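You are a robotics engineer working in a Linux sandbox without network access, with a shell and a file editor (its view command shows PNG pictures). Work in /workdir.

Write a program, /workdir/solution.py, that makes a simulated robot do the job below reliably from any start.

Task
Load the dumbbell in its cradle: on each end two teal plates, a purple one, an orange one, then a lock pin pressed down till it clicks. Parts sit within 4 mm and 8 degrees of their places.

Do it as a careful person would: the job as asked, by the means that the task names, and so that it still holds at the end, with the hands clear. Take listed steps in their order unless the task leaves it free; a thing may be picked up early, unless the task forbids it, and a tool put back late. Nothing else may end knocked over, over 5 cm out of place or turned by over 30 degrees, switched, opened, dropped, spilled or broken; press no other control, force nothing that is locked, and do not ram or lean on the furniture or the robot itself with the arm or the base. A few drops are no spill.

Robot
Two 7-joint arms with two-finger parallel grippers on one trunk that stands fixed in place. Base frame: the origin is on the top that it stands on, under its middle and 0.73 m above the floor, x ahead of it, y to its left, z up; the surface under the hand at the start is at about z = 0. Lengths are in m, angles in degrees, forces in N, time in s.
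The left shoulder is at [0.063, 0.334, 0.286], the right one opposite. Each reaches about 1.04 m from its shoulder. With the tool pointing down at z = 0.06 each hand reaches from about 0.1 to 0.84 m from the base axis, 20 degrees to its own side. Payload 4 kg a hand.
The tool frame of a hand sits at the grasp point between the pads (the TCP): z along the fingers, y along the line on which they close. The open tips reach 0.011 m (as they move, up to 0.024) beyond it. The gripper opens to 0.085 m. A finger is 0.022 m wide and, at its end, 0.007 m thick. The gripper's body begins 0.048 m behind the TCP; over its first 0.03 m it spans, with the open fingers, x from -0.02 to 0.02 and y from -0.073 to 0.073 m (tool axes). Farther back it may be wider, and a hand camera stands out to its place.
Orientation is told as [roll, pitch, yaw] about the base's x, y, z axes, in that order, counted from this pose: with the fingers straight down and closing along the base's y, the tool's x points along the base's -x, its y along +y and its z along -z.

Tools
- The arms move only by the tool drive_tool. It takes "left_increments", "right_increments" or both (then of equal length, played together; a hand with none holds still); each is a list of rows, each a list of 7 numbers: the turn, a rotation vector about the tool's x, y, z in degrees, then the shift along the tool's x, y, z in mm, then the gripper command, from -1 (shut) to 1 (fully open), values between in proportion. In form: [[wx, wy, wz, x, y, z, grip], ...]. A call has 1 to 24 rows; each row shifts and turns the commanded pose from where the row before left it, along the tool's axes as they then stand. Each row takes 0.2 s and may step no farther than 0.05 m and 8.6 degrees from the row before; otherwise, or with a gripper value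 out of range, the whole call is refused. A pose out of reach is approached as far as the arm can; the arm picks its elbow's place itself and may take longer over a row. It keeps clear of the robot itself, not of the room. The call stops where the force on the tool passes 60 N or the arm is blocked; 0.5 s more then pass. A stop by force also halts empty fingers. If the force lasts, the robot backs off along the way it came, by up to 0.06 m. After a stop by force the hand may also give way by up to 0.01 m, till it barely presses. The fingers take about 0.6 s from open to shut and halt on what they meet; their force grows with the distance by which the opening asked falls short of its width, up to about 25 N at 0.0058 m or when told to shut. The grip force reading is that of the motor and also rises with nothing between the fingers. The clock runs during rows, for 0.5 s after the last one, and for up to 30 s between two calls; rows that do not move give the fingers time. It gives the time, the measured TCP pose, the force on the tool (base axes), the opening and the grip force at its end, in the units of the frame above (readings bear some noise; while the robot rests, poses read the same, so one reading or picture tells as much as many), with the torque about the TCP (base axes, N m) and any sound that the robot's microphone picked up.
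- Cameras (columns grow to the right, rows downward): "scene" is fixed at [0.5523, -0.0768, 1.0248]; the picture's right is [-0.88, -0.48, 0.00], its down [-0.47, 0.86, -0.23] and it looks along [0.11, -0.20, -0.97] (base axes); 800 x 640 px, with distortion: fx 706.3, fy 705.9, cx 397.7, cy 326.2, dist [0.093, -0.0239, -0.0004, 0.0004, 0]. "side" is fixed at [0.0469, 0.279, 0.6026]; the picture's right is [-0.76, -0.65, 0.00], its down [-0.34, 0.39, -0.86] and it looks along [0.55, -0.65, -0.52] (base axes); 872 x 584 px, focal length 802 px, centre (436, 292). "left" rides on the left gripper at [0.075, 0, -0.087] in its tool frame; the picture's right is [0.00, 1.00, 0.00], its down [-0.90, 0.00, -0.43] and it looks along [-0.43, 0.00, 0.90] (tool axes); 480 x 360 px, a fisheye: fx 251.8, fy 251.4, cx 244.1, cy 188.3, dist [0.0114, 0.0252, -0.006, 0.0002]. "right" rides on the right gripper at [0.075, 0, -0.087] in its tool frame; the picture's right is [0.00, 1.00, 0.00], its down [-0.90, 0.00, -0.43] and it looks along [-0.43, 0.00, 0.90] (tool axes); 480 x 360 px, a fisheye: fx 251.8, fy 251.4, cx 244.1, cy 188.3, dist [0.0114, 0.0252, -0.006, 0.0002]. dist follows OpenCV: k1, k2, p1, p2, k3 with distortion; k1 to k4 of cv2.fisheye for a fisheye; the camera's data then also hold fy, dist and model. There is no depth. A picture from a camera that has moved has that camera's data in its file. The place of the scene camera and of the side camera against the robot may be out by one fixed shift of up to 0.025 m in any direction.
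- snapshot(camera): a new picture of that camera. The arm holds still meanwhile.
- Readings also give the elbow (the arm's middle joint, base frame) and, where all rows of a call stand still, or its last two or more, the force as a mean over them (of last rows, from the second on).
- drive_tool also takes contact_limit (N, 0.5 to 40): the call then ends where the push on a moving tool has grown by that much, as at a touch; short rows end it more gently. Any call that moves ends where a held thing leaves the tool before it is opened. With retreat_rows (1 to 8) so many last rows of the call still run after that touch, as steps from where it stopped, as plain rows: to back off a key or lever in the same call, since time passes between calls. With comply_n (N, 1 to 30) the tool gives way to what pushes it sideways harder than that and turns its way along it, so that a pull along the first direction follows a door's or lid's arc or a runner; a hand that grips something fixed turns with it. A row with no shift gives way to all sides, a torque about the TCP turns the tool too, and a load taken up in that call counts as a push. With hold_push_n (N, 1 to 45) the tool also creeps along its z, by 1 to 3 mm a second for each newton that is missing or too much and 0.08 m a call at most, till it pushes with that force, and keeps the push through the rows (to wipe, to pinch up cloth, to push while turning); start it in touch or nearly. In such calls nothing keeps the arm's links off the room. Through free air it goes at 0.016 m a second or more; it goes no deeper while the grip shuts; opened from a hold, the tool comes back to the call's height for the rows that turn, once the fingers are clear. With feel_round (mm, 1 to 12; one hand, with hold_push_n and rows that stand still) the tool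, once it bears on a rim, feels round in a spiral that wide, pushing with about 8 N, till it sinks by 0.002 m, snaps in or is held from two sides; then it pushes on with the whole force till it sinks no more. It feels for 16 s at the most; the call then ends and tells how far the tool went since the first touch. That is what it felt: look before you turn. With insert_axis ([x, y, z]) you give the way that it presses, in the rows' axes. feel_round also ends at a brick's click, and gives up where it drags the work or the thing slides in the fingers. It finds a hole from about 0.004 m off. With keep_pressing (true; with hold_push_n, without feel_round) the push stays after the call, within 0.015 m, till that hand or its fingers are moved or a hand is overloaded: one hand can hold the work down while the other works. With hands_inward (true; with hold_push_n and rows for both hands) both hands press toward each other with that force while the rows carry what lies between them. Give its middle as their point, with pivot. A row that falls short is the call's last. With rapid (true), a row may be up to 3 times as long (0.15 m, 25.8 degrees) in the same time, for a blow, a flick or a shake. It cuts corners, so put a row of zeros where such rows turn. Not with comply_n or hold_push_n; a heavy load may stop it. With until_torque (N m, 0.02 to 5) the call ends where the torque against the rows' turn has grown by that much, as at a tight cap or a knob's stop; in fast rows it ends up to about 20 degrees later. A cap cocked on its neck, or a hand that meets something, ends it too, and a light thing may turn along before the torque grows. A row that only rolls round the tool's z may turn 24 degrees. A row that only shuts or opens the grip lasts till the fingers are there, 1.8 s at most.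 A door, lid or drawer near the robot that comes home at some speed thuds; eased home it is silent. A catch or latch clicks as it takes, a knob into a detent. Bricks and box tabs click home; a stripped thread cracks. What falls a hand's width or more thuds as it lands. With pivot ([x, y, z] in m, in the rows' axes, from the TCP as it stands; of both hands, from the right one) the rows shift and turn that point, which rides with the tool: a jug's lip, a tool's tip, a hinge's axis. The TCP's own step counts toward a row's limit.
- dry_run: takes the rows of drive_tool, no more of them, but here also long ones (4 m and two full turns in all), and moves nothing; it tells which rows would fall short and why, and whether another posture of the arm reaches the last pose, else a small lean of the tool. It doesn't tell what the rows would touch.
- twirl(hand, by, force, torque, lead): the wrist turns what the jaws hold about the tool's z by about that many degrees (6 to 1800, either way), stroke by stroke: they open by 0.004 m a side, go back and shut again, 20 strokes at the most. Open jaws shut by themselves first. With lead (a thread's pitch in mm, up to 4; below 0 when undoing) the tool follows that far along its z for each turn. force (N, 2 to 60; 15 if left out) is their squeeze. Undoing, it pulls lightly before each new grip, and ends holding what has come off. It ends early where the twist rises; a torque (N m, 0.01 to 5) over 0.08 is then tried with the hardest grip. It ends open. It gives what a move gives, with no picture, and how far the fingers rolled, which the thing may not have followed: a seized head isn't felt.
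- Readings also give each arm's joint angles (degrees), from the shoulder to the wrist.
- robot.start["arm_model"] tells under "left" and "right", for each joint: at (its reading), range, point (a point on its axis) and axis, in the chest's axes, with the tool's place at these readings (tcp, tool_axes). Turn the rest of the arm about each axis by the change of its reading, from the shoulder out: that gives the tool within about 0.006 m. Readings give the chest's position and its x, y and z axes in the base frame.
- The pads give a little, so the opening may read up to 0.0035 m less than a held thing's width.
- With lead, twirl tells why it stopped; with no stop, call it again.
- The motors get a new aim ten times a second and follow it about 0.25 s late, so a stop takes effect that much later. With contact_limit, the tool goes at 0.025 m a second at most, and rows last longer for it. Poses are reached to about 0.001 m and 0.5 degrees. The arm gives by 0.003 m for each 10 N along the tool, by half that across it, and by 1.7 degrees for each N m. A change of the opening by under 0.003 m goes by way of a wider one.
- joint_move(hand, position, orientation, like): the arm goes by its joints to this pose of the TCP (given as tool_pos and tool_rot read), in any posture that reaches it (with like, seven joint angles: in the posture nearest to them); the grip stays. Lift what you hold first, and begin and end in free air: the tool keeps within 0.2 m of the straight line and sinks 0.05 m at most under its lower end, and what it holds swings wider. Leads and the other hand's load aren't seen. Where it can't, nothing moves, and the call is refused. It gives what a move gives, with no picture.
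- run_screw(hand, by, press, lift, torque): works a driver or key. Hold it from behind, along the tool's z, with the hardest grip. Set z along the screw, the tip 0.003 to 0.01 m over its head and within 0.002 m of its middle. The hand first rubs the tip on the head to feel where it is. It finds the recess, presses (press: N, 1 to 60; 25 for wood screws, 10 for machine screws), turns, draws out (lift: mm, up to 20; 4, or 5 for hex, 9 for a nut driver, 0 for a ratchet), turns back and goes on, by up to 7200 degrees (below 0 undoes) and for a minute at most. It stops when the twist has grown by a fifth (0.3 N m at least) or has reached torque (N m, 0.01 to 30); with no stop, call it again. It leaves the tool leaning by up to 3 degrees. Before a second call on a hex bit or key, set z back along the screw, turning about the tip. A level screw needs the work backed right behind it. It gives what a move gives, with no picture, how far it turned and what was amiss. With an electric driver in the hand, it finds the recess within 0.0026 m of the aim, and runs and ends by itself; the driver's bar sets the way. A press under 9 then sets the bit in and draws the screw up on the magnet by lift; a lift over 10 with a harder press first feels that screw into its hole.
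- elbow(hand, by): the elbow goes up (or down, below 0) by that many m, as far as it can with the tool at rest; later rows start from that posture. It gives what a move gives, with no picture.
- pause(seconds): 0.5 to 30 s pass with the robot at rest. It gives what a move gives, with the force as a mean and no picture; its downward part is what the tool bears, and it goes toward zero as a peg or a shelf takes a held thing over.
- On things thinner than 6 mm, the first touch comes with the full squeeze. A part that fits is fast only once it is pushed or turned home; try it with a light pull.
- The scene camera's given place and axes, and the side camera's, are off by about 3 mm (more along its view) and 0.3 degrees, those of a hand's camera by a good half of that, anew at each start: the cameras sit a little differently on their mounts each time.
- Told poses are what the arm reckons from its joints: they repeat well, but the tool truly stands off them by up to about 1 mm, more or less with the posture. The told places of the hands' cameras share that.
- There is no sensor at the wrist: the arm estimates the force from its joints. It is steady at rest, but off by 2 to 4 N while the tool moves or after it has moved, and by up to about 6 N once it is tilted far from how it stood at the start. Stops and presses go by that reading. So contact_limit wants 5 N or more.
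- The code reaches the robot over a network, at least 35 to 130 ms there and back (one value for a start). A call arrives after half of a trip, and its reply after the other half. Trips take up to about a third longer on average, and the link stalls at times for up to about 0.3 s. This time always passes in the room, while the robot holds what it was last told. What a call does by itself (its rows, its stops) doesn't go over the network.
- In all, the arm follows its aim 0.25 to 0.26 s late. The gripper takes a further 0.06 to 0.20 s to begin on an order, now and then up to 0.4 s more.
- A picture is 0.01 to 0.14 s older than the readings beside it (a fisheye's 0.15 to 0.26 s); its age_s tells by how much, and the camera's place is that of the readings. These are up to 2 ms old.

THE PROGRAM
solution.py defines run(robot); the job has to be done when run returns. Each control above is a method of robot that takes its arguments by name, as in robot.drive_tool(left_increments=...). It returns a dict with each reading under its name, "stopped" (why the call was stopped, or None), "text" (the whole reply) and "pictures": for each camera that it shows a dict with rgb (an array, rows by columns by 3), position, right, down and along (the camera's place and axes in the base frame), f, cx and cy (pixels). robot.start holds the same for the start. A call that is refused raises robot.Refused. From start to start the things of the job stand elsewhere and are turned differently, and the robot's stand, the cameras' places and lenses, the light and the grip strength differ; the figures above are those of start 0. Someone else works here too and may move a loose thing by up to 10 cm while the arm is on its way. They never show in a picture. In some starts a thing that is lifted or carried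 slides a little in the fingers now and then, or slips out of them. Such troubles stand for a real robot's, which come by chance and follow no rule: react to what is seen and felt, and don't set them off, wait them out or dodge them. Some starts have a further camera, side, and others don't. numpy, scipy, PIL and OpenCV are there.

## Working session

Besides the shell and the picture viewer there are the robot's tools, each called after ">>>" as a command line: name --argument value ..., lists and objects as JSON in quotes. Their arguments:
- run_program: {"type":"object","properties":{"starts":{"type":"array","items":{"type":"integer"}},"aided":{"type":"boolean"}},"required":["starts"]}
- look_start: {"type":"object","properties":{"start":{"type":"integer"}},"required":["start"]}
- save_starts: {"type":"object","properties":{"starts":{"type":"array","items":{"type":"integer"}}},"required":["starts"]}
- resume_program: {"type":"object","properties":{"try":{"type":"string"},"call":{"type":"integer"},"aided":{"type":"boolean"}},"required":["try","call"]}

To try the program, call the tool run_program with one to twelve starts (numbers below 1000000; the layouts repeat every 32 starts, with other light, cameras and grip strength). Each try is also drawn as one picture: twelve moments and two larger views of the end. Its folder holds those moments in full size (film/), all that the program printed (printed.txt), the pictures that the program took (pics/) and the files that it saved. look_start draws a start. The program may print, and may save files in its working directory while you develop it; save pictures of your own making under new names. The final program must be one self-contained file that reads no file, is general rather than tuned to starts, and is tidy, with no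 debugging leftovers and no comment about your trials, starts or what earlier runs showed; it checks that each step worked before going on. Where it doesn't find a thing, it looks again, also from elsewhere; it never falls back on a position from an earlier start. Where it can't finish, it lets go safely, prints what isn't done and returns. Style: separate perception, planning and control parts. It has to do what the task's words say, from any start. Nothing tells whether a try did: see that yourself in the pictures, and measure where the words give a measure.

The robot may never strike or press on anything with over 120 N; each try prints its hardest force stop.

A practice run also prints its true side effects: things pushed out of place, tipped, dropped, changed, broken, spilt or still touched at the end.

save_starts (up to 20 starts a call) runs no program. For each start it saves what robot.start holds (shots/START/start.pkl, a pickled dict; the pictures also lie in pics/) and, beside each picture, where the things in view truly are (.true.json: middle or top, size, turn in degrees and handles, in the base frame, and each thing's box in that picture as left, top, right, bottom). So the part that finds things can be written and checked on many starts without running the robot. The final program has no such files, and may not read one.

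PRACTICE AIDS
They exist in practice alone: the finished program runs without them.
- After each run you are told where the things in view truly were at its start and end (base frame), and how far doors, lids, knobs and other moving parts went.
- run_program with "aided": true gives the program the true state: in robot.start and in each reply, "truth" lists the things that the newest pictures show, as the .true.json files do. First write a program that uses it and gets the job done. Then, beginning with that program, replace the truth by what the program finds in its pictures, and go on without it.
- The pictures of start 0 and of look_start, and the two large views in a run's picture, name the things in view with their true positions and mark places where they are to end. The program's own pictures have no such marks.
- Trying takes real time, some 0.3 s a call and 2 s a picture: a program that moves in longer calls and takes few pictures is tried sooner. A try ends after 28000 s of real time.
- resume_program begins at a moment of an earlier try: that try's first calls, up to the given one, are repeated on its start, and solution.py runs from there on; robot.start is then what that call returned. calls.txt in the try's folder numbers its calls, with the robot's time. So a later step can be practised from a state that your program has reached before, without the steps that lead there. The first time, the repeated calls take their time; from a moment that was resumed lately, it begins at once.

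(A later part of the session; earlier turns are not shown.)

```bash
cd /workdir && cat src/54_planner.py
```

```text
# ======================================================================================
# Planning, part 3: motions that keep clear of everything
# ======================================================================================

Placement = namedtuple("Placement", "berth seat short")
Transfer = namedtuple("Transfer", "thing grasp placement")
Haul = namedtuple("Haul", "thing grasp goal")
Upend = namedtuple("Upend", "thing grasp tools")
Poke = namedtuple("Poke", "thing start end")
# A push from start to end, which should take the thing to its home. The arm gives, so it is aimed beyond.
Stroke = namedtuple("Stroke", "thing home opening start end overruns force")

HOVER, RETREAT, LIFT, HEADROOM = 70 * MM, 60 * MM, 30 * MM, 12 * MM
TRAVEL_MARGIN = 16 * MM
END_ZONE, END_MARGIN = 60 * MM, 6 * MM      # where a carry begins and ends, the things have just been seen
SLIDE_ROOM = 12 * MM                # under a carried thing, which may slide down in the fingers
STEEPEST_LEAN, BANK = 66, 25
STRADDLE_OPENING, POKE_GAP = 28 * MM, 3 * MM
SHOVE_OVERRUN, SHOVE_FORCE = 2 * MM, 18
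PRESS_OVERRUNS, PRESS_FORCE = np.arange(3, 16, 3) * MM, 35


@functools.lru_cache(maxsize=None)
def hand_skin(gap_mm):
    return np.vstack([gripper_shape(gap_mm).skin, WRIST.skin])


def corners_between(start, end):
    """Places for a bend in the way between two places, the shortest ways first."""
    low, high = np.minimum(start, end) - (40 * MM, 0), np.maximum(start, end) + (40 * MM, 0)
    corners = np.array(list(itertools.product(*np.linspace(low, high, 5).T)))
    lengths = np.linalg.norm(corners - start, axis=1) + np.linalg.norm(corners - end, axis=1)
    return list(corners[np.argsort(lengths)])


class Planner:
    """Plans among a set of things. Close work keeps the margin; chance varies the choices."""

    def __init__(self, reach, things, margin, chance=lambda: 0.0):
        self.reach, self.things, self.margin, self.chance = reach, list(things), margin, chance
        self.obstacles = {obstacle: obstacle.bounds for obstacle in (BENCH, *self.things)}
        self.grasps = functools.lru_cache(None)(lambda thing: list(grasps_for(thing)))
        self.rough_grasps = functools.lru_cache(None)(lambda thing: list(rough_grasps_for(thing)))
        self.can_grip = functools.lru_cache(None)(self._can_grip)

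    def supposing(self, gone=(), added=()):
        things = [thing for thing in self.things if thing not in gone]
        return Planner(self.reach, [*things, *added], self.margin, self.chance)

    def _touched(self, points, margin, ignored=()):
        """The obstacles that come nearer to the points than the margin."""
        coordinates = np.ascontiguousarray(points.T)
        for obstacle, (low, high) in self.obstacles.items():
            if obstacle not in ignored:
                near = np.ones(len(points), bool)
                for values, least, most in zip(coordinates, low - margin, high + margin):
                    near &= (values > least) & (values < most)
                if near.any() and obstacle.clearance(points[near], margin + MM) < margin:
                    yield obstacle

    def _sweeps(self, skin, frames, margin, ignored=()):
        """Whether the points keep the margin in all the frames. A few of them are tried first."""
        batches = itertools.chain([np.vstack([apply(frame, skin[::17]) for frame in frames])],
                                  (apply(frame, skin) for frame in frames))
        return not any(any(self._touched(points, margin, ignored)) for points in batches)

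    def _passes(self, opening, *waypoints, ignored=()):
        """Whether the hand can go straight from pose to pose in close work."""
        tools = [waypoints[0], *self.reach.path(waypoints, 10 * MM)]
        clear = self._sweeps(hand_skin(round(opening / MM)), tools, self.margin, ignored)
        return clear and self.reach.allows(waypoints)

    def _crossing(self, ends, corner):
        """Poses from one end to the other: straight, or by way of a corner."""
        if corner is not None:
            straight = self.reach.path(ends, 20 * MM)
            before, after = (np.linalg.norm(corner - tool[:3, 3]) for tool in ends)
            bend = straight[int(before / (before + after) * (len(straight) - 1))]
            ends = [ends[0], pose(corner, bend[:3, :3]), ends[1]]
        return [ends[0], *map(self.reach.within, self.reach.path(ends, 40 * MM))]

    def _is_roomy(self, across, skin, load):
        """Whether the hand, and the load that it may have, keep their margins on the way across."""
        tools = np.array([across[0], *self.reach.path(across, 14 * MM if load else 20 * MM)])
        distances = np.linalg.norm(tools[:, None, :3, 3] - tools[[0, -1], :3, 3], axis=-1)
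        at_ends = distances.min(1) < END_ZONE
        end_margin = np.clip(distances.max() / 2, MM, END_MARGIN if load else TRAVEL_MARGIN)
        return all(self._sweeps(skin, frames, margin)
                   and (load is None or self._sweeps(load.skin, pose(-SLIDE_ROOM * Z) @ frames, margin))
                   for frames, margin in ((tools[~at_ends], TRAVEL_MARGIN), (tools[at_ends], end_margin))
                   if len(frames))

    def route(self, start, end, opening, load=None, corners=()):
        """Waypoints up, across and down, as low as is safe.

        The load is a thing in the tool frame. By one of the corners (x, y), the way may lead round obstacles.
        """
        skin = hand_skin(round(opening / MM))
        skin = skin if load is None else np.vstack([skin, load.skin])
        beside = [list(self._touched(apply(tool, skin), MM)) for tool in (start, end)]
        lowest = (min if corners else max)(start[2, 3], end[2, 3])
        for height in np.arange(lowest, 0.42, 8 * MM if corners else 15 * MM):
            ends = [self.reach.within(shifted(tool, max(height - tool[2, 3], 0) * Z)) for tool in (start, end)]
            legs = [self.reach.path(leg, 10 * MM) for leg in zip((start, end), ends)]
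            for corner in (None, *(np.r_[corner, height] for corner in corners)):
                across = self._crossing(ends, corner)
                if self.reach.allows(across[1:]) and self._is_roomy(across, skin, load):
                    clear = all(self._sweeps(skin, leg, MM, near) for leg, near in zip(legs, beside))
                    return [*across, end] if clear else None
        return None

    def _can_grip(self, thing, grasp):
        tool = thing.frame @ grasp.stance
        return (self._passes(grasp.width, tool, ignored=[thing]) and self._passes(grasp.opening, tool)
                and self._passes(grasp.opening, tool, self.reach.backed(tool, HOVER)))

    def is_grippable(self, thing):
        return any(self.can_grip(thing, grasp) for grasp in self.grasps(thing))

    def _is_vacant(self, thing, berth, seat):
        """Whether the thing itself can slide into the seat."""
        frames = [berth.frame(seat, short) for short in np.arange(3 * MM, berth.lead + 5 * MM, 5 * MM)]
        others = [obstacle for obstacle in self.obstacles if obstacle.kind in ("backdrop", berth.host.kind)]
        return self._sweeps(thing.shape.skin, frames, 0, [thing, *others])

    def placement(self, thing, grasp, berth, seat):
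        """How far the hand can take the thing into the seat and still let go; None if not far enough."""
        def tool(short):
            return berth.frame(seat, short) @ grasp.hold

        opening = min(grasp.width + RELEASE_PLAY, FULL_OPENING)
        if not self._passes(grasp.width, tool(berth.slack), tool(berth.lead), ignored=[thing]):
            return None
        for short in np.arange(0, berth.slack + MM / 2, MM):
            if self._passes(opening, tool(short), ignored=[thing]):
                clear = self._passes(opening, tool(short), self.reach.backed(tool(short), RETREAT), ignored=[thing])
                return Placement(berth, seat, short) if clear else None
        return None

    def transfer(self, thing, berth, held=None):
        """The easiest way to take the thing to the berth, or None. It may be held in some grasp already."""
        if not (self._is_vacant(thing, berth, berth.seats[0]) and (held or self.is_grippable(thing))):
            return None
        grasps = [held] if held else self.grasps(thing)
        stances, holds = np.array([(grasp.stance, grasp.hold) for grasp in grasps]).swapaxes(0, 1)
        places = berth.host.frame @ np.array(berth.seats) @ holds[:, None]
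        lined_up = pose(-berth.lead * berth.host.frame[:3, :3] @ berth.inward) @ places
        costs = self.reach.effort(thing.frame @ stances) + [grasp.cost + self.chance() for grasp in grasps]
        costs = costs[:, None] + np.maximum(self.reach.effort(places), self.reach.effort(lined_up))
        costs[lean_of(places) > STEEPEST_LEAN] = np.inf
        while np.isfinite(costs.min()):
            chosen, seat = np.unravel_index(costs.argmin(), costs.shape)
            grasp = grasps[chosen]
            if not (held or self.can_grip(thing, grasp)):
                costs[chosen] = np.inf
                continue
            placement = self.placement(thing, grasp, berth, berth.seats[seat])
            if placement and self.carry(thing, grasp, thing.frame @ grasp.stance, placement):
                return Transfer(thing, grasp, placement)
            costs[(np.abs(places - places[chosen, seat]) < [0.03, 0.03, 0.03, 3 * MM]).all((2, 3))] = np.inf
        return None

    def carry(self, thing, grasp, start, placement, low=False):
        """The route of a held thing to a little above where it is lined up.

        A low route goes round things rather than over them, so that what slips does not fall far.
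        """
        berth = placement.berth
        end = self.reach.within(shifted(berth.frame(placement.seat, berth.lead) @ grasp.hold, HEADROOM * Z))
        corners = corners_between(start[:2, 3], end[:2, 3]) if low else ()
        return self.supposing([thing]).route(start, end, grasp.width, thing.at(inverse(grasp.hold)), corners)

    def banked_carry(self, plate, grasp, start, placement, towards):
        """A carry that begins with the plate leant towards a place. If it slips then, it falls over and cannot roll."""
        level = np.cross(Z, plate.axis) * np.sign(plate.axis @ (towards - plate.position))
        for bank in (BANK, -BANK):
            banked = turned(start, level, bank, plate.position)
            frames = np.array(self.reach.path([start, banked], 10 * MM)) @ inverse(grasp.hold)
            if (self._passes(grasp.width, start, banked, ignored=[plate])
                    and self._sweeps(plate.shape.skin, frames, END_MARGIN, [plate])
                    and (route := self.carry(plate, grasp, banked, placement, low=True))):
                return [banked, *route]
        return None

    def upend(self, plate):
        """The easiest way to stand a flat plate on its rim, where it can be gripped by its faces."""
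        ways = [(grasp, rising(plate, grasp, swing)) for grasp in self.grasps(plate) for swing in (0, -60, 60)
                if lies_flat(plate) and self.can_grip(plate, grasp)]
        costs = [grasp.cost + self.reach.effort(frames @ grasp.hold).max() + self.chance() for grasp, frames in ways]
        for grasp, frames in (ways[index] for index in np.argsort(costs)[:np.isfinite(costs).sum()]):
            tools, stood = frames @ grasp.hold, plate.at(frames[-1])
            if (self._sweeps(plate.shape.skin, frames, self.margin, [plate, BENCH])
                    and self._passes(grasp.width, *tools, ignored=[plate])
                    and self._passes(grasp.opening, tools[-1], self.reach.backed(tools[-1], RETREAT), ignored=[plate])
                    and self.supposing([plate], [stood]).is_grippable(stood)):
                return Upend(plate, grasp, tools)
        return None

    def slides(self, things, shift):
        """Whether the things can slide that far together. They may graze what they stand on or lie against."""
        points = np.vstack([thing.skin for thing in things])
        grazed = list(self._touched(points, self.margin + MM, things))
        frames = [pose(share * shift) for share in np.linspace(0, 1, 13)[1:]]
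        return (self._sweeps(points, frames, self.margin, [*things, *grazed])
                and self._sweeps(points + 2 * MM * Z, frames, -1.5 * MM, things))

    def haul(self, thing, riders, shift):
        """Slides a gripped thing, with what stands in it."""
        grasps = [grasp for grasp in (*self.grasps(thing), *self.rough_grasps(thing)) if self.can_grip(thing, grasp)]
        for grasp in sorted(grasps, key=lambda grasp: grasp.cost + self.reach.effort(thing.frame @ grasp.stance)):
            start = thing.frame @ grasp.stance
            end = shifted(start, shift)
            if self._passes(grasp.opening, start, end, self.reach.backed(end, RETREAT), ignored=[thing, *riders]):
                return Haul(thing, grasp, shifted(thing.frame, shift))
        return None

    def poke(self, thing, shift):
        """Pushes a loose part along with the tips of the shut fingers."""
        way, fingers, points = unit(shift), gripper_shape(0).skin, thing.skin
        offsets, lowest = points - thing.position, np.r_[thing.position[:2], points[:, 2].min()]
        behind = -(offsets @ way)[np.abs(offsets @ np.cross(Z, way)) < 12 * MM].min()
        starts = []
        for yaw, lean, height in itertools.product(range(0, 360, 30), range(-60, 61, 15), (5, 9, 13, 30)):
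            axes = turn(Z, yaw) @ turn(Y, lean) @ DOWN
            tool = pose(lowest + height * MM * Z - finger_reach(0) * axes[:, 2], axes)
            hand = apply(tool, fingers)
            hand = hand[hand[:, 2] < points[:, 2].max() - 3 * MM]
            if len(hand):
                starts.append(shifted(tool, -(((hand - thing.position) @ way).max() + behind + POKE_GAP) * way))
        strokes = [(start, shifted(start, shift + POKE_GAP * way)) for start in starts if self._passes(0, start)]
        stroke = self._clearest(strokes, 0, [thing])
        return stroke and Poke(thing, *stroke)

    def _clearest(self, pairs, opening, ignored):
        """The easiest of some straight strokes that the hand can make."""
        for start, end in sorted(pairs, key=lambda pair: self.reach.effort(pair[0]) + self.chance()):
            if (self._passes(opening, start, end, ignored=ignored)
                    and self._passes(opening, start, self.reach.backed(start, HOVER), ignored=ignored)
                    and self._passes(opening, end, self.reach.backed(end, RETREAT), ignored=ignored)):
                return start, end
        return None

    def shove(self, dumbbell, end):
        """Pushes the plates of one end home with the sides of the fingers, astride the sleeve.

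        A bar that stands out to this end is pushed on till it is in the middle of the cradle.
        """
        bar, plates = dumbbell.bar, dumbbell.plates(end)
        home, loose = plate_place(len(plates) - 1), dumbbell.looseness(end)
        behind = PLATE_THICKNESS[plates[-1].kind] / 2 + FINGER_HALF_WIDTH
        pairs = []
        for spin, flip in itertools.product(range(-40, 41, 10), (1, -1)):
            axes = turn(X, spin) @ axes_from(-Z, flip * Y)
            astride = pose(axes @ [0, 0, 7 * MM - finger_reach(STRADDLE_OPENING)], axes)
            start, stop = (bar.frame @ shifted(astride, end * (middle + behind) * X)
                           for middle in (home + max(loose, 0) + 9 * MM, home))
            pairs.append((self.reach.within(start, 4), stop))
        stroke = self._clearest(pairs, STRADDLE_OPENING, plates)
        overrun = SHOVE_OVERRUN + np.clip(end * dumbbell.offset[0], 0, 3 * MM)
        return stroke and Stroke(plates[-1], shifted(plates[-1].frame, -end * loose * bar.axis), STRADDLE_OPENING,
                                 *stroke, [overrun], SHOVE_FORCE)

    def pull_off(self, dumbbell, end):
        """Draws the outermost plate off the sleeve. Left near the sleeve's end, its weight tips the bar."""
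        plate = dumbbell.plates(end)[-1]
        outward = unit((plate.position - dumbbell.bar.position) * [1, 1, 0])
        along = np.linalg.norm(plate.position - dumbbell.bar.position)
        return self.haul(plate, [], (BAR_END + 30 * MM - along) * outward)

    def press(self, dumbbell, end):
        """Presses a pin down with the tips of the shut fingers, clear of the plates."""
        bar, pin, rise = dumbbell.bar, dumbbell.pin(end), dumbbell.pin_rise(end)
        top = pin_mouth(end) + PIN_HEAD * Z + end * 4.5 * MM * X
        pairs = []
        for spin, flip in itertools.product((0, -8, 8, -16, 16), (1, -1)):
            axes = turn(X, spin) @ axes_from(-Z, flip * Y)
            pairs.append([bar.frame @ pose(top + above * Z - finger_reach(0) * axes[:, 2], axes)
                          for above in (max(rise, 5 * MM) + 8 * MM, 0)])
        stroke = self._clearest(pairs, 0.0, [pin])
        return stroke and Stroke(pin, shifted(pin.frame, -rise * Z), 0.0, *stroke, PRESS_OVERRUNS, PRESS_FORCE)

    def vantage(self, target, yaw, slant, distance):
        """A clear pose from which the camera looks at the target, slanted towards its own side."""
        for less, farther in itertools.product((0, 8, 16, 24), (0, 0.04, 0.08)):
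            axes = downward(yaw)
            axes = turn(axes[:, 1], angle_between(Z, CAMERA_SIGHT) - slant + less) @ axes
            for lean in range(0, 45, 5):
                outward = turn(np.cross(target - self.reach.shoulder, Z), lean)
                tool = viewpoint(target, outward @ axes, distance + farther)
                if self.reach.allows(tool):
                    if self._sweeps(hand_skin(round(FULL_OPENING / MM)), [tool], TRAVEL_MARGIN):
                        return tool
                    break
        return None
```

```bash
cd /workdir && cat src/56_agenda.py src/60_arm.py
```

```text
# ======================================================================================
# Planning, part 4: what to do next
# ======================================================================================

MARGINS = (2.5 * MM, 1.2 * MM, 0.0)


class Agenda:
    """Chooses the next step from the state of the scene."""

    def __init__(self, reach, scene):
        self.reach, self.scene = reach, scene
        self.rack_homes = []
        self.steps_taken = self.setbacks = self.setbacks_in_a_row = 0
        self._last_place = np.zeros(3)
        self._random = np.random.default_rng(0)

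    def planner(self, margin=MARGINS[0]):
        things = itertools.chain(self.scene.things, *map(self.scene.backdrops, self.scene.of("cradle")))
        return Planner(self.reach, things, margin, lambda: min(self.setbacks, 3) * self._random.random())

    def next_step(self):
        """The first step that can be done, with as wide a margin as possible; None if there is none."""
        self.steps_taken += 1
        step = next(filter(None, self._steps([self.planner(margin) for margin in MARGINS])), None)
        if step:
            self._last_place = step.thing.position.copy()
        return step

    def _steps(self, planners):
        """The job's own steps. A loose part is moved for no other gain if it balks, or if they lead nowhere."""
        dumbbell = Dumbbell(self.scene)
        loose = [part for part in self.scene.of(*PLATE_RADIUS, "pin")
                 if part not in dumbbell.parts() and not self.scene.rack_of(part)]
        if self.setbacks_in_a_row % 3 == 2:
            balking = [part for part in loose if np.linalg.norm(part.position - self._last_place) < 25 * MM]
            for part, planner in itertools.product(balking, planners):
                yield from self._freeing(planner, part)
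        for planner in planners:
            yield from self._options(planner)
        wanted = [part for part in loose if part.kind == dumbbell.next_kind()]
        hemmed_in = [part for part in loose if part not in wanted and not self._lies_free(planners[0], part)]
        for part, planner in itertools.product(wanted + hemmed_in, planners):
            yield from self._freeing(planner, part)

    def way_back(self, thing, grasp, origin):
        """Where to put a held thing that cannot go on, standing or lying as it did at its origin."""
        before = thing.at(origin)
        spots = self._free_spots(thing, origin[2, 3] - before.skin[:, 2].min())
        berths = self._free_blocks(thing) if thing.kind == "pin" and is_upright(before) else []
        berths += [] if self.scene.rack_of(before) else [bench_berth([origin])]
        berths += [bench_berth([pose(spot, origin[:3, :3])]) for spot in spots]
        plans = (self.planner(margin).transfer(thing, berth, grasp) for berth in berths for margin in MARGINS)
        return next(filter(None, plans), None)

    def note_haul(self, rack):
        """Remembers where a rack stood before it was first hauled."""
        if all(rack is not self._rack_from(home) for home in self.rack_homes):
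            self.rack_homes.append(rack.frame)

    def undone(self):
        """What is still to do, in words."""
        if not (self.scene.of("cradle") and self.scene.of("bar")):
            return ["the bar or its cradle was not found, so nothing could be checked"]
        dumbbell = Dumbbell(self.scene)
        left = [] if dumbbell.seated else ["the bar is not seated in the cradle"]
        for end, name in ENDS.items():
            if lacking := LOADING_ORDER[len(dumbbell.plates(end)):]:
                left.append(f"the {name} end lacks plates ({', '.join(lacking)})")
            if not dumbbell.in_order(end) or not dumbbell.is_tight(end):
                left.append(f"the plates on the {name} end are not in their places")
            if not dumbbell.is_locked(end):
                left.append(f"the {name} end is not locked")
        return left + ["a rack is not back in its place" for _ in self._strayed_racks()]

    def _options(self, planner):
        dumbbell = Dumbbell(self.scene)
        if not all(map(dumbbell.in_order, ENDS)):
            return
        for end in ENDS:
            if not dumbbell.is_tight(end):
                yield planner.shove(dumbbell, end) if dumbbell.seated else planner.pull_off(dumbbell, end)
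                return
        loose_pins = [pin for pin in self.scene.of("pin") if pin not in map(dumbbell.pin, ENDS)]
        fewest = min(len(dumbbell.plates(end)) for end in ENDS)
        if fewest < len(LOADING_ORDER):
            for pin in loose_pins:
                if (np.abs(apply(inverse(dumbbell.cradle.frame), pin.position)[:2]) < (0.165, 0.075)).all():
                    yield from self._parking(planner, pin)
            if dumbbell.seated:
                yield from self._clearing_for(self._loading, planner, loose_pins)
            else:
                yield from self._clearing_for(self._seating, planner, loose_pins)
            return
        for end, pin in itertools.product(ENDS, loose_pins):
            if not dumbbell.pin(end) and is_upright(pin):
                yield planner.transfer(pin, hole_berth(dumbbell.bar, end))
        for pin in loose_pins:
            yield from self._parking(planner, pin)
        for end in ENDS:
            if dumbbell.pin(end) and not dumbbell.is_locked(end):
                yield planner.press(dumbbell, end)
        for rack, home in self._strayed_racks():
            riders, shift = self.scene.riders(rack), home[:3, 3] - rack.position
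            if planner.slides([rack, *riders], shift):
                yield planner.haul(rack, riders, shift)

    def _clearing_for(self, options, planner, pins):
        """The options; failing those, the parking of a pin that stands in their way."""
        yield from options(planner)
        for gone in (*([pin] for pin in pins), pins):
            if any(options(planner.supposing(gone))):
                for pin in gone:
                    yield from self._parking(planner, pin)

    def _seating(self, planner):
        """The bar into the cradle: a quarter turn at a time if it is rolled, by way of a freer place if hemmed in."""
        dumbbell = Dumbbell(self.scene)
        bar, berths = dumbbell.bar, [cradle_berth(dumbbell.cradle)]
        if dumbbell.roll > (100 if dumbbell.in_cradle else 30):
            berths.append(cradle_berth(dumbbell.cradle, (-90, 90)))
        for berth in berths:
            yield planner.transfer(bar, berth)
        level = turn(np.cross(Z, bar.axis), 90 - angle_between(bar.axis, Z)) @ bar.frame[:3, :3]
        for spot, yaw in itertools.product(self._free_spots(bar, COLLAR_RADIUS), range(0, 360, 45)):
            moved = bar.at(pose(spot, turn(Z, yaw - bearing(bar.axis)) @ level))
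            aside = planner.transfer(bar, bench_berth([moved.frame]))
            if aside and any(planner.supposing([bar], [moved]).transfer(moved, berth) for berth in berths):
                yield aside

    def _loading(self, planner):
        """The next plate onto the lighter end; if it cannot go there at once, it is first put handier."""
        dumbbell = Dumbbell(self.scene)
        end = min(ENDS, key=lambda end: len(dumbbell.plates(end)))
        index = len(dumbbell.plates(end))
        berth = sleeve_berth(dumbbell.bar, end, index)
        entry = berth.frame(berth.seats[0], berth.lead)[:3, 3]
        plates = sorted((plate for plate in self.scene.of(LOADING_ORDER[index]) if plate not in dumbbell.parts()),
                        key=lambda plate: np.linalg.norm(plate.position - entry))
        for plate in plates:
            yield planner.transfer(plate, berth)
            if is_unwieldy(plate):
                yield planner.upend(plate)
            elif not self.scene.rack_of(plate) and planner.is_grippable(plate):
                yield from self._standing_up(planner, plate, berth)
        for plate in plates:
            if self.scene.rack_of(plate):
                yield from self._fetching(planner, self.scene.rack_of(plate), plate, berth)

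    def _standing_up(self, planner, plate, berth):
        """A plate that fell badly is stood on its rim at a free spot, from where it can go to the berth."""
        for spot in self._free_spots(plate, PLATE_RADIUS[plate.kind]):
            stood = [plate.at(pose(spot, turn(Z, yaw))) for yaw in range(0, 180, 30)]
            ways = [side * trial.axis for trial in stood for side in (1, -1)
                    if planner.supposing([plate], [trial]).transfer(trial, berth)]
            if ways:
                yield planner.transfer(plate, bench_berth(spun(spot, ways, 15)))

    def _fetching(self, planner, rack, plate, berth):
        """Hauls of a rack, shortest first, after which the plate is well within reach."""
        riders = self.scene.riders(rack)
        nearer = rack.axis * np.sign(rack.axis @ (self.reach.shoulder - rack.position))
        for spare, distance, skew in itertools.product((12 * MM, 3 * MM), np.arange(20, 131, 10) * MM, (0, -20, 20)):
            way = turn(Z, skew) @ nearer
            moved = {thing: thing.at(shifted(thing.frame, (distance - spare) * way)) for thing in (rack, *riders)}
            if (planner.slides([rack, *riders], distance * way)
                    and planner.supposing(moved, moved.values()).transfer(moved[plate], berth)):
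                yield planner.haul(rack, riders, distance * way)

    def _parking(self, planner, pin):
        """The pin into the block of a rack; if it lies badly for that, to a free spot first."""
        if self.scene.rack_of(pin) or not planner.is_grippable(pin):
            return
        berths = self._free_blocks(pin)
        for berth in berths:
            yield planner.transfer(pin, berth)
        if not is_upright(pin):
            ways = sorted(map(heading, range(0, 360, 45)), key=lambda way: angle_between(way, pin.axis))
            for spot, way in itertools.product(self._free_spots(pin, PIN_RADIUS), ways):
                laid = pin.at(pose(spot, axes_along(way)))
                if any(planner.supposing([pin], [laid]).transfer(laid, berth) for berth in berths):
                    yield planner.transfer(pin, bench_berth(spun(spot, [way], 15)))

    def _freeing(self, planner, part):
        """Moves that give a loose part more room: it is carried clear, or else dragged or pushed out."""
        if part.kind == "pin":
            yield from self._parking(planner, part)
        if is_unwieldy(part):
            yield from self._dragging(planner, part, Planner.upend)
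            yield from self._dragging(planner, part, Planner.is_grippable)
        level = [heading(degrees) for degrees in range(0, 360, 30)]
        postures = ([(PIN_RADIUS, level)] if part.kind == "pin" else
                    [(PLATE_RADIUS[part.kind], level), (PLATE_THICKNESS[part.kind] / 2, [Z, -Z])])
        for height, directions in postures:
            for spot in self._free_spots(part, height):
                yield planner.transfer(part, bench_berth(spun(spot, directions, 15)))
        yield from self._dragging(planner, part, Planner.is_grippable)

    def _dragging(self, planner, part, is_handy):
        """Hauls and pokes that take a part to where it passes a test of the planner's."""
        outward = self._free_spots(part, 0)[0] - part.position
        ways = sorted(map(heading, range(0, 360, 20)), key=lambda way: planner.chance() - way @ unit(outward))
        for way, distance in itertools.product(ways, (60 * MM, 40 * MM, 25 * MM)):
            moved = part.at(shifted(part.frame, distance * way))
            if planner.slides([part], distance * way) and is_handy(planner.supposing([part], [moved]), moved):
                yield planner.haul(part, [], distance * way) or planner.poke(part, distance * way)

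    def _lies_free(self, planner, part):
        room = min(other.clearance(part.skin, 30 * MM) for other in self.scene.without(part))
        return room > 20 * MM and planner.is_grippable(part)

    def _free_blocks(self, pin):
        """The berths for the pin in the racks that carry no other pin, the nearest first."""
        racks = [rack for rack in self.scene.of("rack")
                 if all(thing.kind != "pin" or thing is pin for thing in self.scene.riders(rack))]
        racks.sort(key=lambda rack: np.linalg.norm(rack.position - self.reach.shoulder))
        return [block_berth(rack) for rack in racks]

    def _free_spots(self, thing, height):
        """A few places over the bench, beside the cradle, that have much room round them."""
        spots = apply(self.scene.one("cradle").frame,
                      lattice((*range(-260, -179, 20), 180, 200), range(0, 121, 20), [height / MM]))
        room = [min(other.clearance(spot[None], 70 * MM) for other in self.scene.without(thing)) for spot in spots]
        chosen = []
        for spot in spots[np.argsort(0.02 * np.linalg.norm(spots - thing.position, axis=1) - room)]:
            if all(np.linalg.norm(spot - other) > 55 * MM for other in (thing.position, *chosen)):
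                chosen.append(spot)
        return chosen[:3]

    def _rack_from(self, home):
        return min(self.scene.of("rack"), key=lambda rack: np.linalg.norm(rack.position - home[:3, 3]))

    def _strayed_racks(self):
        """The racks that were hauled away, each with the frame that it came from."""
        for home in self.rack_homes:
            rack = self._rack_from(home)
            if np.linalg.norm(rack.position - home[:3, 3]) > 12 * MM:
                yield rack, pose(home[:3, 3], rack.frame[:3, :3])
# ======================================================================================
# Control, part 1: one arm
# ======================================================================================

class Trouble(Exception):
    """A step did not go as planned."""


def between(start, end, share):
    return start @ twist_pose(share * pose_twist(inverse(start) @ end))


class Arm:
    """Moves one hand in the base frame. `aim` is the pose last commanded."""

    MAX_ROWS = 24

    def __init__(self, robot, hand):
        self.robot, self.hand = robot, hand
        self.reply = robot.start
        self.reach = Reach(robot.start, hand)
        self.camera = Camera()
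        self.aim = self.tool
        self.opening = self.gap
        self._fell_short = False

    def _read(self, name):
        return np.array(self.reply[f"{self.hand}_{name}"], float)

    @property
    def tool(self):
        axes = Rotation.from_euler("xyz", self._read("tool_rot"), degrees=True).as_matrix()
        return pose(self._read("tool_pos"), axes @ DOWN)

    @property
    def gap(self):
        return float(self._read("finger_gap"))

    @property
    def cramped(self):
        """Whether a move has fallen short in the present posture, or the shoulder has swung over."""
        return self._fell_short or abs(self._read("joint angles")[0]) > 110

    @property
    def heard_click(self):
        return any(sound in str(self.reply.get("heard")) for sound in ("snap", "click"))

    def _row(self, start, end):
        twist = pose_twist(inverse(start) @ end)
        command = np.clip(2 * self.opening / FULL_OPENING - 1, -1, 1)
        return [float(value) for value in (*np.degrees(twist[3:]), *(twist[:3] / MM), command)]

    def _aim_after_stop(self, poses):
        """A stop leaves the aim on the rows' line, as far along as the tool got."""
        tool = self.tool
        passed = [between(start, end, share) for start, end in zip(poses, poses[1:])
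                  for share in np.linspace(0, 1, 26)]
        nearest = min(passed, key=lambda frame: np.linalg.norm(frame[:3, 3] - tool[:3, 3]))
        off, askew = separation(nearest, tool)
        return nearest if off < 3 * MM and askew < 2 else tool

    def _drive(self, poses, **options):
        """Drives through the poses, one row each. Returns why it stopped early, or None."""
        for first in range(0, len(poses), self.MAX_ROWS):
            batch = [self.aim, *poses[first:first + self.MAX_ROWS]]
            rows = [self._row(start, end) for start, end in zip(batch, batch[1:])]
            self.reply = self.robot.drive_tool(**{f"{self.hand}_increments": rows}, **options)
            if self.reply["stopped"]:
                self.aim = self._aim_after_stop(batch)
                return self.reply["stopped"]
            self.aim = batch[-1]
        return None

    def move(self, *waypoints, step=30 * MM, rest=0):
        """Moves through free air, then stands still for some rows."""
        poses = self.reach.path([self.aim, *waypoints], step)
        if not rest and all(np.allclose(frame, self.aim, atol=1e-4) for frame in poses):
            return
        stopped = self._drive(poses + poses[-1:] * rest)
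        if stopped:
            raise Trouble(f"the {self.hand} arm was stopped: {stopped}")
        off, askew = separation(self.tool, self.aim)
        if off > 8 * MM or askew > 4:
            self.aim, self._fell_short = self.tool, True
            raise Trouble(f"the {self.hand} arm fell short by {off / MM:.0f} mm and {askew:.0f} degrees")

    def feel(self, *waypoints, force, step=5 * MM):
        """Moves slowly till it meets that force. Returns how far short of the last waypoint it ended."""
        way = [self.aim, *waypoints]
        self._drive(self.reach.path(way, step, swing=3), contact_limit=force)
        return (way[-1] - self.tool)[:3, 3] @ unit((way[-1] - way[-2])[:3, 3])

    def set_opening(self, opening):
        self.opening = min(opening, FULL_OPENING)
        self._drive([self.aim])

    def unwind(self, tool, posture):
        """Goes to the pose by the joints, into the posture nearest to the given angles."""
        angles = Rotation.from_matrix(tool[:3, :3] @ DOWN).as_euler("xyz", degrees=True)
        self.reply = self.robot.joint_move(hand=self.hand, position=tool[:3, 3].tolist(),
                                           orientation=angles.tolist(), like=list(posture))
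        self.aim, self._fell_short = self.tool, False

    def raise_elbow(self):
        """Brings the elbow back up if it has swung aside."""
        span = self.reach.span(self.tool)
        if angle_between(np.cross(span, self._read("elbow") - self.reach.shoulder), np.cross(span, Z)) > 25:
            self.reply = self.robot.elbow(hand=self.hand, by=0.2)

    def trim(self):
        """At rest, takes up half of the lag between aim and tool; the rest is friction, which varies."""
        self.aim = between(self.aim, self.tool, 0.5)

    def look(self):
        """A picture from the hand's camera; the arm has to be at rest."""
        self.trim()
        picture = self.robot.snapshot(camera=self.hand)["pictures"][self.hand]
        return View(picture, self.camera, [Thing("gripper", gripper_shape(round(self.gap / MM)), self.tool)])
```

```bash
cd /workdir && cat src/70_skills.py src/80_job.py
```

```text
# ======================================================================================
# Control, part 2: carrying out the steps, and checking each
# ======================================================================================

STILL_ROWS = 3
TOUCH_FORCE, HAUL_FORCE = 10, 30
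SEATING_OVERRUN, MOST_SLIDE = 3 * MM, 10 * MM
SMALL_PLATES = ("purple", "orange")     # these roll far if they fall upright on the edge of a rack
EMPTY_STEP, LOADED_STEP = 45 * MM, 14 * MM
# Where a way in is tried, one try after the other: how far (mm) beside the seat, in two directions.
NUDGES = ((0, 0), (2, 0), (-2, 0), (4, 0), (-4, 0), (0, 1.8), (0, -1.8))


class Worker:
    """Does the agenda's steps with one arm and keeps the scene up to date."""

    def __init__(self, arm, scene, agenda):
        self.arm, self.reach, self.scene, self.agenda = arm, arm.reach, scene, agenda
        self.taken = None               # the thing in the fingers, its grasp and the frame that it came from

    def perform(self, step):
        skills = {Transfer: self._transfer, Upend: self._upend, Haul: self._haul, Poke: self._poke,
                  Stroke: self._stroke}
        skills[type(step)](*step)

    # ---- getting about and looking

    def _follow(self, route, opening):
        if route is None:
            raise Trouble("there is no free way for the hand")
        step = LOADED_STEP if self.taken else EMPTY_STEP
        self.arm.move(route[0], step=min(step, 30 * MM))
        self.arm.raise_elbow()
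        self.arm.opening = opening
        self.arm.move(*route[1:-1], step=step)
        self.arm.raise_elbow()
        self.arm.move(route[-1], step=min(step, 30 * MM), rest=STILL_ROWS)

    def travel(self, tool, opening, planner=None):
        if self.taken:
            raise Trouble("the hand is not free")
        self._follow((planner or self.agenda.planner()).route(self.arm.aim, tool, opening), opening)

    def look_from(self, sights, planner=None):
        """Pictures for the sights (target, yaw, slant, distance) that the hand can take safely."""
        planner, views = planner or self.agenda.planner(), []
        for tool in (planner.vantage(*sight) for sight in sights):
            if tool is not None:
                self.travel(tool, FULL_OPENING, planner)
                views.append(self.arm.look())
        return views

    def examine_bar(self, slant):
        """Looks at the bar from both its sides. Returns whether that showed its roll."""
        bar = self.scene.one("bar")
        views = self.look_from([(bar.position, bearing(bar.axis) + side, slant, 0.22) for side in (90, 270)])
        clear = bool(views) and self.scene.examine_bar(views)
        Dumbbell(self.scene).square_up()
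        return clear

    def _check(self, thing, view):
        """Refits a thing that should stand in view, with what it stands on or carries."""
        dumbbell = Dumbbell(self.scene)
        if dumbbell.seated and thing in (dumbbell.bar, *dumbbell.parts()):
            gone = thing in dumbbell.refit([view], [] if thing is dumbbell.bar else [thing])
        else:
            load = self.scene.riders(thing) if thing.kind == "rack" else []
            gone = thing not in (BENCH, dumbbell.cradle) and self.scene.confirm(thing, [view], load=load) is False
        if gone:
            raise Trouble(f"the {name_of(thing)} is not where it should be")

    # ---- gripping

    def _descend(self, tool):
        if self.arm.feel(self.reach.backed(tool, 0.6 * HOVER), tool, force=TOUCH_FORCE) > 2.5 * MM:
            raise Trouble("the fingers met something on their way down")

    def _take(self, thing, grasp):
        self.travel(self.reach.backed(thing.frame @ grasp.stance, HOVER), grasp.opening)
        self._check(thing, self.arm.look())
        if not self.agenda.planner(-MM).can_grip(thing, grasp):
            raise Trouble(f"the {name_of(thing)} lies too badly for this grip")
        self._descend(thing.frame @ grasp.stance)
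        self.arm.set_opening(0)
        if abs(self.arm.gap + MM - grasp.width) > 4 * MM:
            self.arm.set_opening(grasp.opening)
            raise Trouble(f"the fingers did not close on the {name_of(thing)}")

    def _withdraw(self):
        self.arm.move(self.reach.backed(self.arm.aim, RETREAT), step=15 * MM, rest=STILL_ROWS)

    def _let_go(self, opening):
        self.arm.set_opening(opening)
        self.taken = None
        self._withdraw()

    def _check_grip(self, thing, grasp):
        if self.arm.gap < grasp.width / 2:
            raise Trouble(f"the {name_of(thing)} slipped out of the fingers")

    def _refit_held(self, thing, grasp, view):
        """Finds how the thing now sits in the fingers. Returns False if the view does not show it there."""
        thing.frame = self.arm.tool @ inverse(grasp.hold)
        self._check_grip(thing, grasp)
        return self.scene.confirm_held(thing, self.arm.tool, [view]) is not False

    # ---- the steps

    def _transfer(self, thing, grasp, placement):
        self._take(thing, grasp)
        rack, grip, origin = self.scene.rack_of(thing), self.arm.aim, thing.frame
        self.taken = thing, grasp, grip @ inverse(grasp.hold)
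        self.arm.move(self.reach.within(shifted(grip, LIFT * Z)), step=10 * MM, rest=STILL_ROWS)
        if fault := self._fault_in_lift(thing, grasp, rack):
            self.arm.feel(grip, force=TOUCH_FORCE)
            self._let_go(grasp.opening)
            thing.frame = origin
            raise Trouble(fault)
        self._deliver(thing, grasp, placement, banked=bool(rack) and thing.kind in SMALL_PLATES)

    def _fault_in_lift(self, thing, grasp, rack):
        """Why the lifted thing has to be set down again, if it has to."""
        view = self.arm.look()
        self._refit_held(thing, grasp, view)
        slide = separation(thing.frame, self.arm.tool @ inverse(grasp.hold))[0]
        if thing.kind in PLATE_RADIUS and slide > MOST_SLIDE:
            return f"the {name_of(thing)} slid in the fingers"
        riders = [rider for rider in self.scene.riders(rack) if rider is not thing] if rack else []
        if rack and self.scene.confirm(rack, [view], load=riders) is False:
            return f"the rack came along with the {name_of(thing)}"
        return None

    def _deliver(self, thing, grasp, placement, banked=False):
        """Carries the held thing to its berth and lets it go there."""
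        planner, carried = self.agenda.planner(), (thing, grasp.holding(thing, self.arm.tool), self.arm.aim, placement)
        route = banked and planner.banked_carry(*carried, self.scene.one("cradle").position)
        self._follow(route or planner.carry(*carried, low=True), 0)
        berth, seat = placement.berth, placement.seat
        short = self._insert(thing, grasp, berth, seat)
        self._let_go(grasp.width + RELEASE_PLAY)
        thing.frame = berth.resting(seat, short)
        if thing.kind == "bar":
            self.examine_bar(35)
        else:
            self._check(thing, self.arm.look())

    def _insert(self, thing, grasp, berth, seat):
        """Takes the held thing into its seat. Returns how far short of the seat it is."""
        for nudge in NUDGES:
            view = self.arm.look()
            # Glare can hide a pin's small head, so for a pin the fingers' gap has to do.
            if not self._refit_held(thing, grasp, view) and thing.kind != "pin":
                raise Trouble(f"the {name_of(thing)} is not in the fingers as it should be")
            seen = grasp.holding(thing, self.arm.tool)
            self._check(berth.host, view)
            plans = (self.agenda.planner(margin).placement(thing, seen, berth, seat) for margin in MARGINS)
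            placement = next(filter(None, plans), None)
            if placement is None:
                raise Trouble(f"the {name_of(thing)} sits too badly in the fingers")
            aimed = placement.short or -SEATING_OVERRUN
            nudged = berth.nudged(seat, seen.hold, nudge)
            start, goal = (berth.frame(nudged, short) @ seen.hold for short in (berth.lead, aimed))
            self.arm.move(start, step=10 * MM, rest=2)
            self.arm.trim()
            short = aimed + self.arm.feel(goal, force=berth.force, step=berth.pace)
            self._check_grip(thing, grasp)
            if short <= berth.slack + berth.grace:
                return short
            self.arm.move(start, step=10 * MM, rest=STILL_ROWS)
        raise Trouble(f"the {name_of(thing)} would not go into its place")

    def _upend(self, plate, grasp, tools):
        self._take(plate, grasp)
        moved = (plate.frame @ grasp.hold - tools[0])[:3, 3]
        self.arm.move(*pose(moved) @ tools, step=10 * MM, rest=STILL_ROWS)
        self._check_grip(plate, grasp)
        plate.frame = self.arm.tool @ inverse(grasp.hold)
        if self.scene.confirm(plate, [self.arm.look()], leeway(2, 5), lenience=0.15):
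            seen = grasp.holding(plate, self.arm.tool)
            plate.frame = turned(plate.frame, np.cross(Z, plate.axis), 90 - angle_between(plate.axis, Z),
                                 plate.position * [1, 1, 0])
            plate.frame[2, 3] = PLATE_RADIUS[plate.kind]
            self.arm.move(plate.frame @ seen.hold, step=3 * MM, rest=STILL_ROWS)
        self._let_go(grasp.opening)
        self._check(plate, self.arm.look())

    def _haul(self, thing, grasp, goal):
        self._take(thing, grasp)
        start = self.arm.tool
        short = self.arm.feel(goal @ grasp.stance, force=HAUL_FORCE if thing.kind == "rack" else TOUCH_FORCE)
        if thing.kind != "rack":
            self._let_go(grasp.opening)
            return self.scene.forget(thing)
        self.agenda.note_haul(thing)
        displace([thing, *self.scene.riders(thing)], shifted(thing.frame, (self.arm.tool - start)[:3, 3] * [1, 1, 0]))
        self._let_go(grasp.opening)
        self._check(thing, self.arm.look())
        if short > 10 * MM:
            raise Trouble("the rack would not slide")

    def _poke(self, thing, start, end):
        self.travel(self.reach.backed(start, HOVER), 0)
        self._descend(start)
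        self.arm.feel(end, force=TOUCH_FORCE, step=3 * MM)
        self.arm.move(between(self.arm.aim, start, 0.1), step=5 * MM)
        self._withdraw()
        self.scene.forget(thing)

    def _stroke(self, thing, home, opening, start, end, overruns, force):
        self.travel(self.reach.backed(start, HOVER), opening)
        self._descend(start)
        way, arrived = unit((end - start)[:3, 3]), False
        for overrun in overruns:
            short = self.arm.feel(shifted(end, overrun * way), force=force, step=3 * MM) - overrun
            arrived = self.arm.heard_click or short < MM
            if arrived or self.arm.reply["stopped"]:
                break
        self.arm.move(shifted(end, -(short + 3 * MM) * way), step=5 * MM)
        self._withdraw()
        if thing.kind == "pin" and not arrived:
            raise Trouble("the pin did not click home")
        thing.frame = home
        if thing.kind == "pin":
            self.scene.clicked.append(thing)
        else:
            self._check(thing, self.arm.look())

    # ---- after a setback

    def _still_holds(self):
        return self.taken and self.arm.gap > self.taken[1].width / 2

    def put_back(self):
        """Takes what the hand still holds back to a safe place, and gets the hand clear."""
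        if not self._still_holds():
            return self._let_go(self.arm.gap + RELEASE_PLAY)
        thing, grasp, origin = self.taken
        thing.frame = self.arm.tool @ inverse(grasp.hold)
        way_back = self.agenda.way_back(thing, grasp.holding(thing, self.arm.tool), origin)
        if way_back is None:
            raise Trouble(f"there is no way back for the {name_of(thing)}")
        return self._deliver(*way_back)

    def put_down(self):
        """Lowers what the hand holds onto whatever lies under it, and lets go."""
        if self._still_holds():
            self.arm.feel(shifted(self.arm.aim, -self.arm.aim[2, 3] * Z), force=TOUCH_FORCE)
        self._let_go(self.arm.gap + RELEASE_PLAY)
# ======================================================================================
# The job
# ======================================================================================

IDLE_POSE = pose((0.35, 0.35, 0.38), downward(45))
SAFE_HEIGHT = 0.33
# Poses of the working hand that leave the scene camera a free view of the bench.
PARKING_POSES = [pose((0.27, -0.36, SAFE_HEIGHT), downward(90)), pose((0.30, -0.12, SAFE_HEIGHT), downward(90))]
PARKING_POSTURE = (6, -14, 10, 114, 2, 80, -86)
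WORK_AREA = ((0.33, -0.7), (0.8, 0.0))
# What the hand's camera looks at, from the cradle: x, y, the tool's yaw, the slant and the distance.
WIDE_SIGHTS = [(-0.15, 0.12, 90, 22, 0.33), (0.15, 0.12, 90, 22, 0.33), (0.0, 0.10, 180, 12, 0.30),
               (0.19, 0.18, 270, 15, 0.31), (0.0, 0.16, 270, 20, 0.33), (-0.19, 0.18, 270, 15, 0.31)]
CLOSE_SIGHTS = [(-0.09, -0.04, 90, 15, 0.27), (0.09, -0.04, 90, 15, 0.27), (0.1, 0.0, 190, 35, 0.27),
                (0.08, 0.0, 260, 45, 0.27), (-0.08, 0.0, 280, 45, 0.27), (-0.1, 0.0, 310, 45, 0.27)]
SURVEY_AREA = ((-0.42, -0.2), (0.36, 0.42))
SURVEY_SHIFTS = [(0, 0, 0), (0.04, -0.05, 25), (-0.05, 0.05, -25)]
MOST_STEPS, MOST_SETBACKS = 80, 16


class Job:
    """Looks, plans and works till the dumbbell is loaded or nothing more can be done."""

    def __init__(self, robot):
        self.robot, self.scene = robot, Scene()
        self.idle_arm, self.arm = Arm(robot, "left"), Arm(robot, "right")
        self.agenda = Agenda(self.arm.reach, self.scene)
        self.worker = Worker(self.arm, self.scene, self.agenda)
        self.shifts = itertools.cycle(SURVEY_SHIFTS)

    def _make_room(self):
        self.idle_arm.move(IDLE_POSE, step=45 * MM)

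    def _take_posture(self):
        """Lifts the hand and parks it with the elbow up and the wrist in the middle of its range."""
        lifted = shifted(self.arm.aim, max(SAFE_HEIGHT - self.arm.aim[2, 3], 0) * Z)
        with contextlib.suppress(Trouble):
            self.arm.move(self.arm.reach.within(lifted))
        if self.arm.tool[2, 3] < SAFE_HEIGHT - 60 * MM:
            raise Trouble("the hand could not be lifted clear")
        self.arm.unwind(PARKING_POSES[0], PARKING_POSTURE)

    def _sight_cradle(self):
        """The cradle as the scene camera shows it, which is only roughly in its place."""
        for parking in PARKING_POSES:
            self.arm.move(parking, step=45 * MM)
            view = View(self.robot.snapshot(camera="scene")["pictures"]["scene"], Camera())
            for frame, rating in Search([view], *WORK_AREA).candidates("cradle", *POSTURES["cradle"], 3)[:1]:
                if rating >= KIT["cradle"][1]:
                    cradle = make("cradle", frame if frame[0, 0] > 0 else turned(frame, Z, 180))
                    self.scene.leaflet_foot = leaflet_foot(view, cradle)
                    return cradle
        raise Trouble("the cradle is not in sight")

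    def _survey(self):
        """Finds all the things of the job, looking again from elsewhere while one is missing."""
        known_bars = self.scene.of("bar")
        for sights in (WIDE_SIGHTS, CLOSE_SIGHTS, WIDE_SIGHTS, WIDE_SIGHTS):
            cradle = self.scene.one("cradle") if self.scene.of("cradle") else self._sight_cradle()
            planner = Planner(self.arm.reach, [cradle, *self.scene.things, *self.scene.backdrops(cradle)], MARGINS[0])
            dx, dy, twist = next(self.shifts)
            views = self.worker.look_from([(cradle.position + (x + dx, y + dy, 0), yaw + twist, slant, distance)
                                           for x, y, yaw, slant, distance in sights], planner)
            self.scene.update(views, *(cradle.position[:2] + corner for corner in SURVEY_AREA))
            if not self.scene.missing():
                break
        if not (self.scene.of("cradle") and self.scene.of("bar")):
            raise Trouble("not found: " + ", ".join(self.scene.missing()))
        if self.scene.of("bar") != known_bars:
            if not self.scene.examine_bar(views) or Dumbbell(self.scene).roll > 15:
                self.worker.examine_bar(45)
        Dumbbell(self.scene).square_up()

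    def _work(self):
        """Does steps till there is none left that a fresh survey bears out."""
        self._survey()
        surveys = 1
        while self.agenda.steps_taken < MOST_STEPS:
            if self.arm.cramped:
                self._take_posture()
            step = self.agenda.next_step()
            if step:
                self.worker.perform(step)
                surveys = self.agenda.setbacks_in_a_row = 0
                if step.thing not in self.scene.things:
                    self._survey()
            elif surveys < (len(SURVEY_SHIFTS) if self.agenda.undone() else 1):
                self._survey()
                surveys += 1
            else:
                return

    def _succeeds(self, action):
        try:
            action()
            return True
        except (Trouble, self.robot.Refused) as trouble:
            print(f"Setback: {trouble}.")
            self.agenda.setbacks += 1
            self.agenda.setbacks_in_a_row += 1
            return False

    def run(self):
        """Returns what is not done, in words."""
        self._succeeds(self._make_room)
        self._succeeds(self._take_posture)
        while self.agenda.setbacks < MOST_SETBACKS and not self._succeeds(self._work):
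            if not self._succeeds(self.worker.put_back):
                self._succeeds(self.worker.put_down)
            if self.arm.cramped and not self.worker.taken:
                self._succeeds(self._take_posture)
        self._succeeds(lambda: self.worker.travel(PARKING_POSES[0], FULL_OPENING))
        return self.agenda.undone()


def run(robot):
    undone = Job(robot).run()
    print("Not done: " + "; ".join(undone) + "." if undone else "The dumbbell is loaded and locked.")
```

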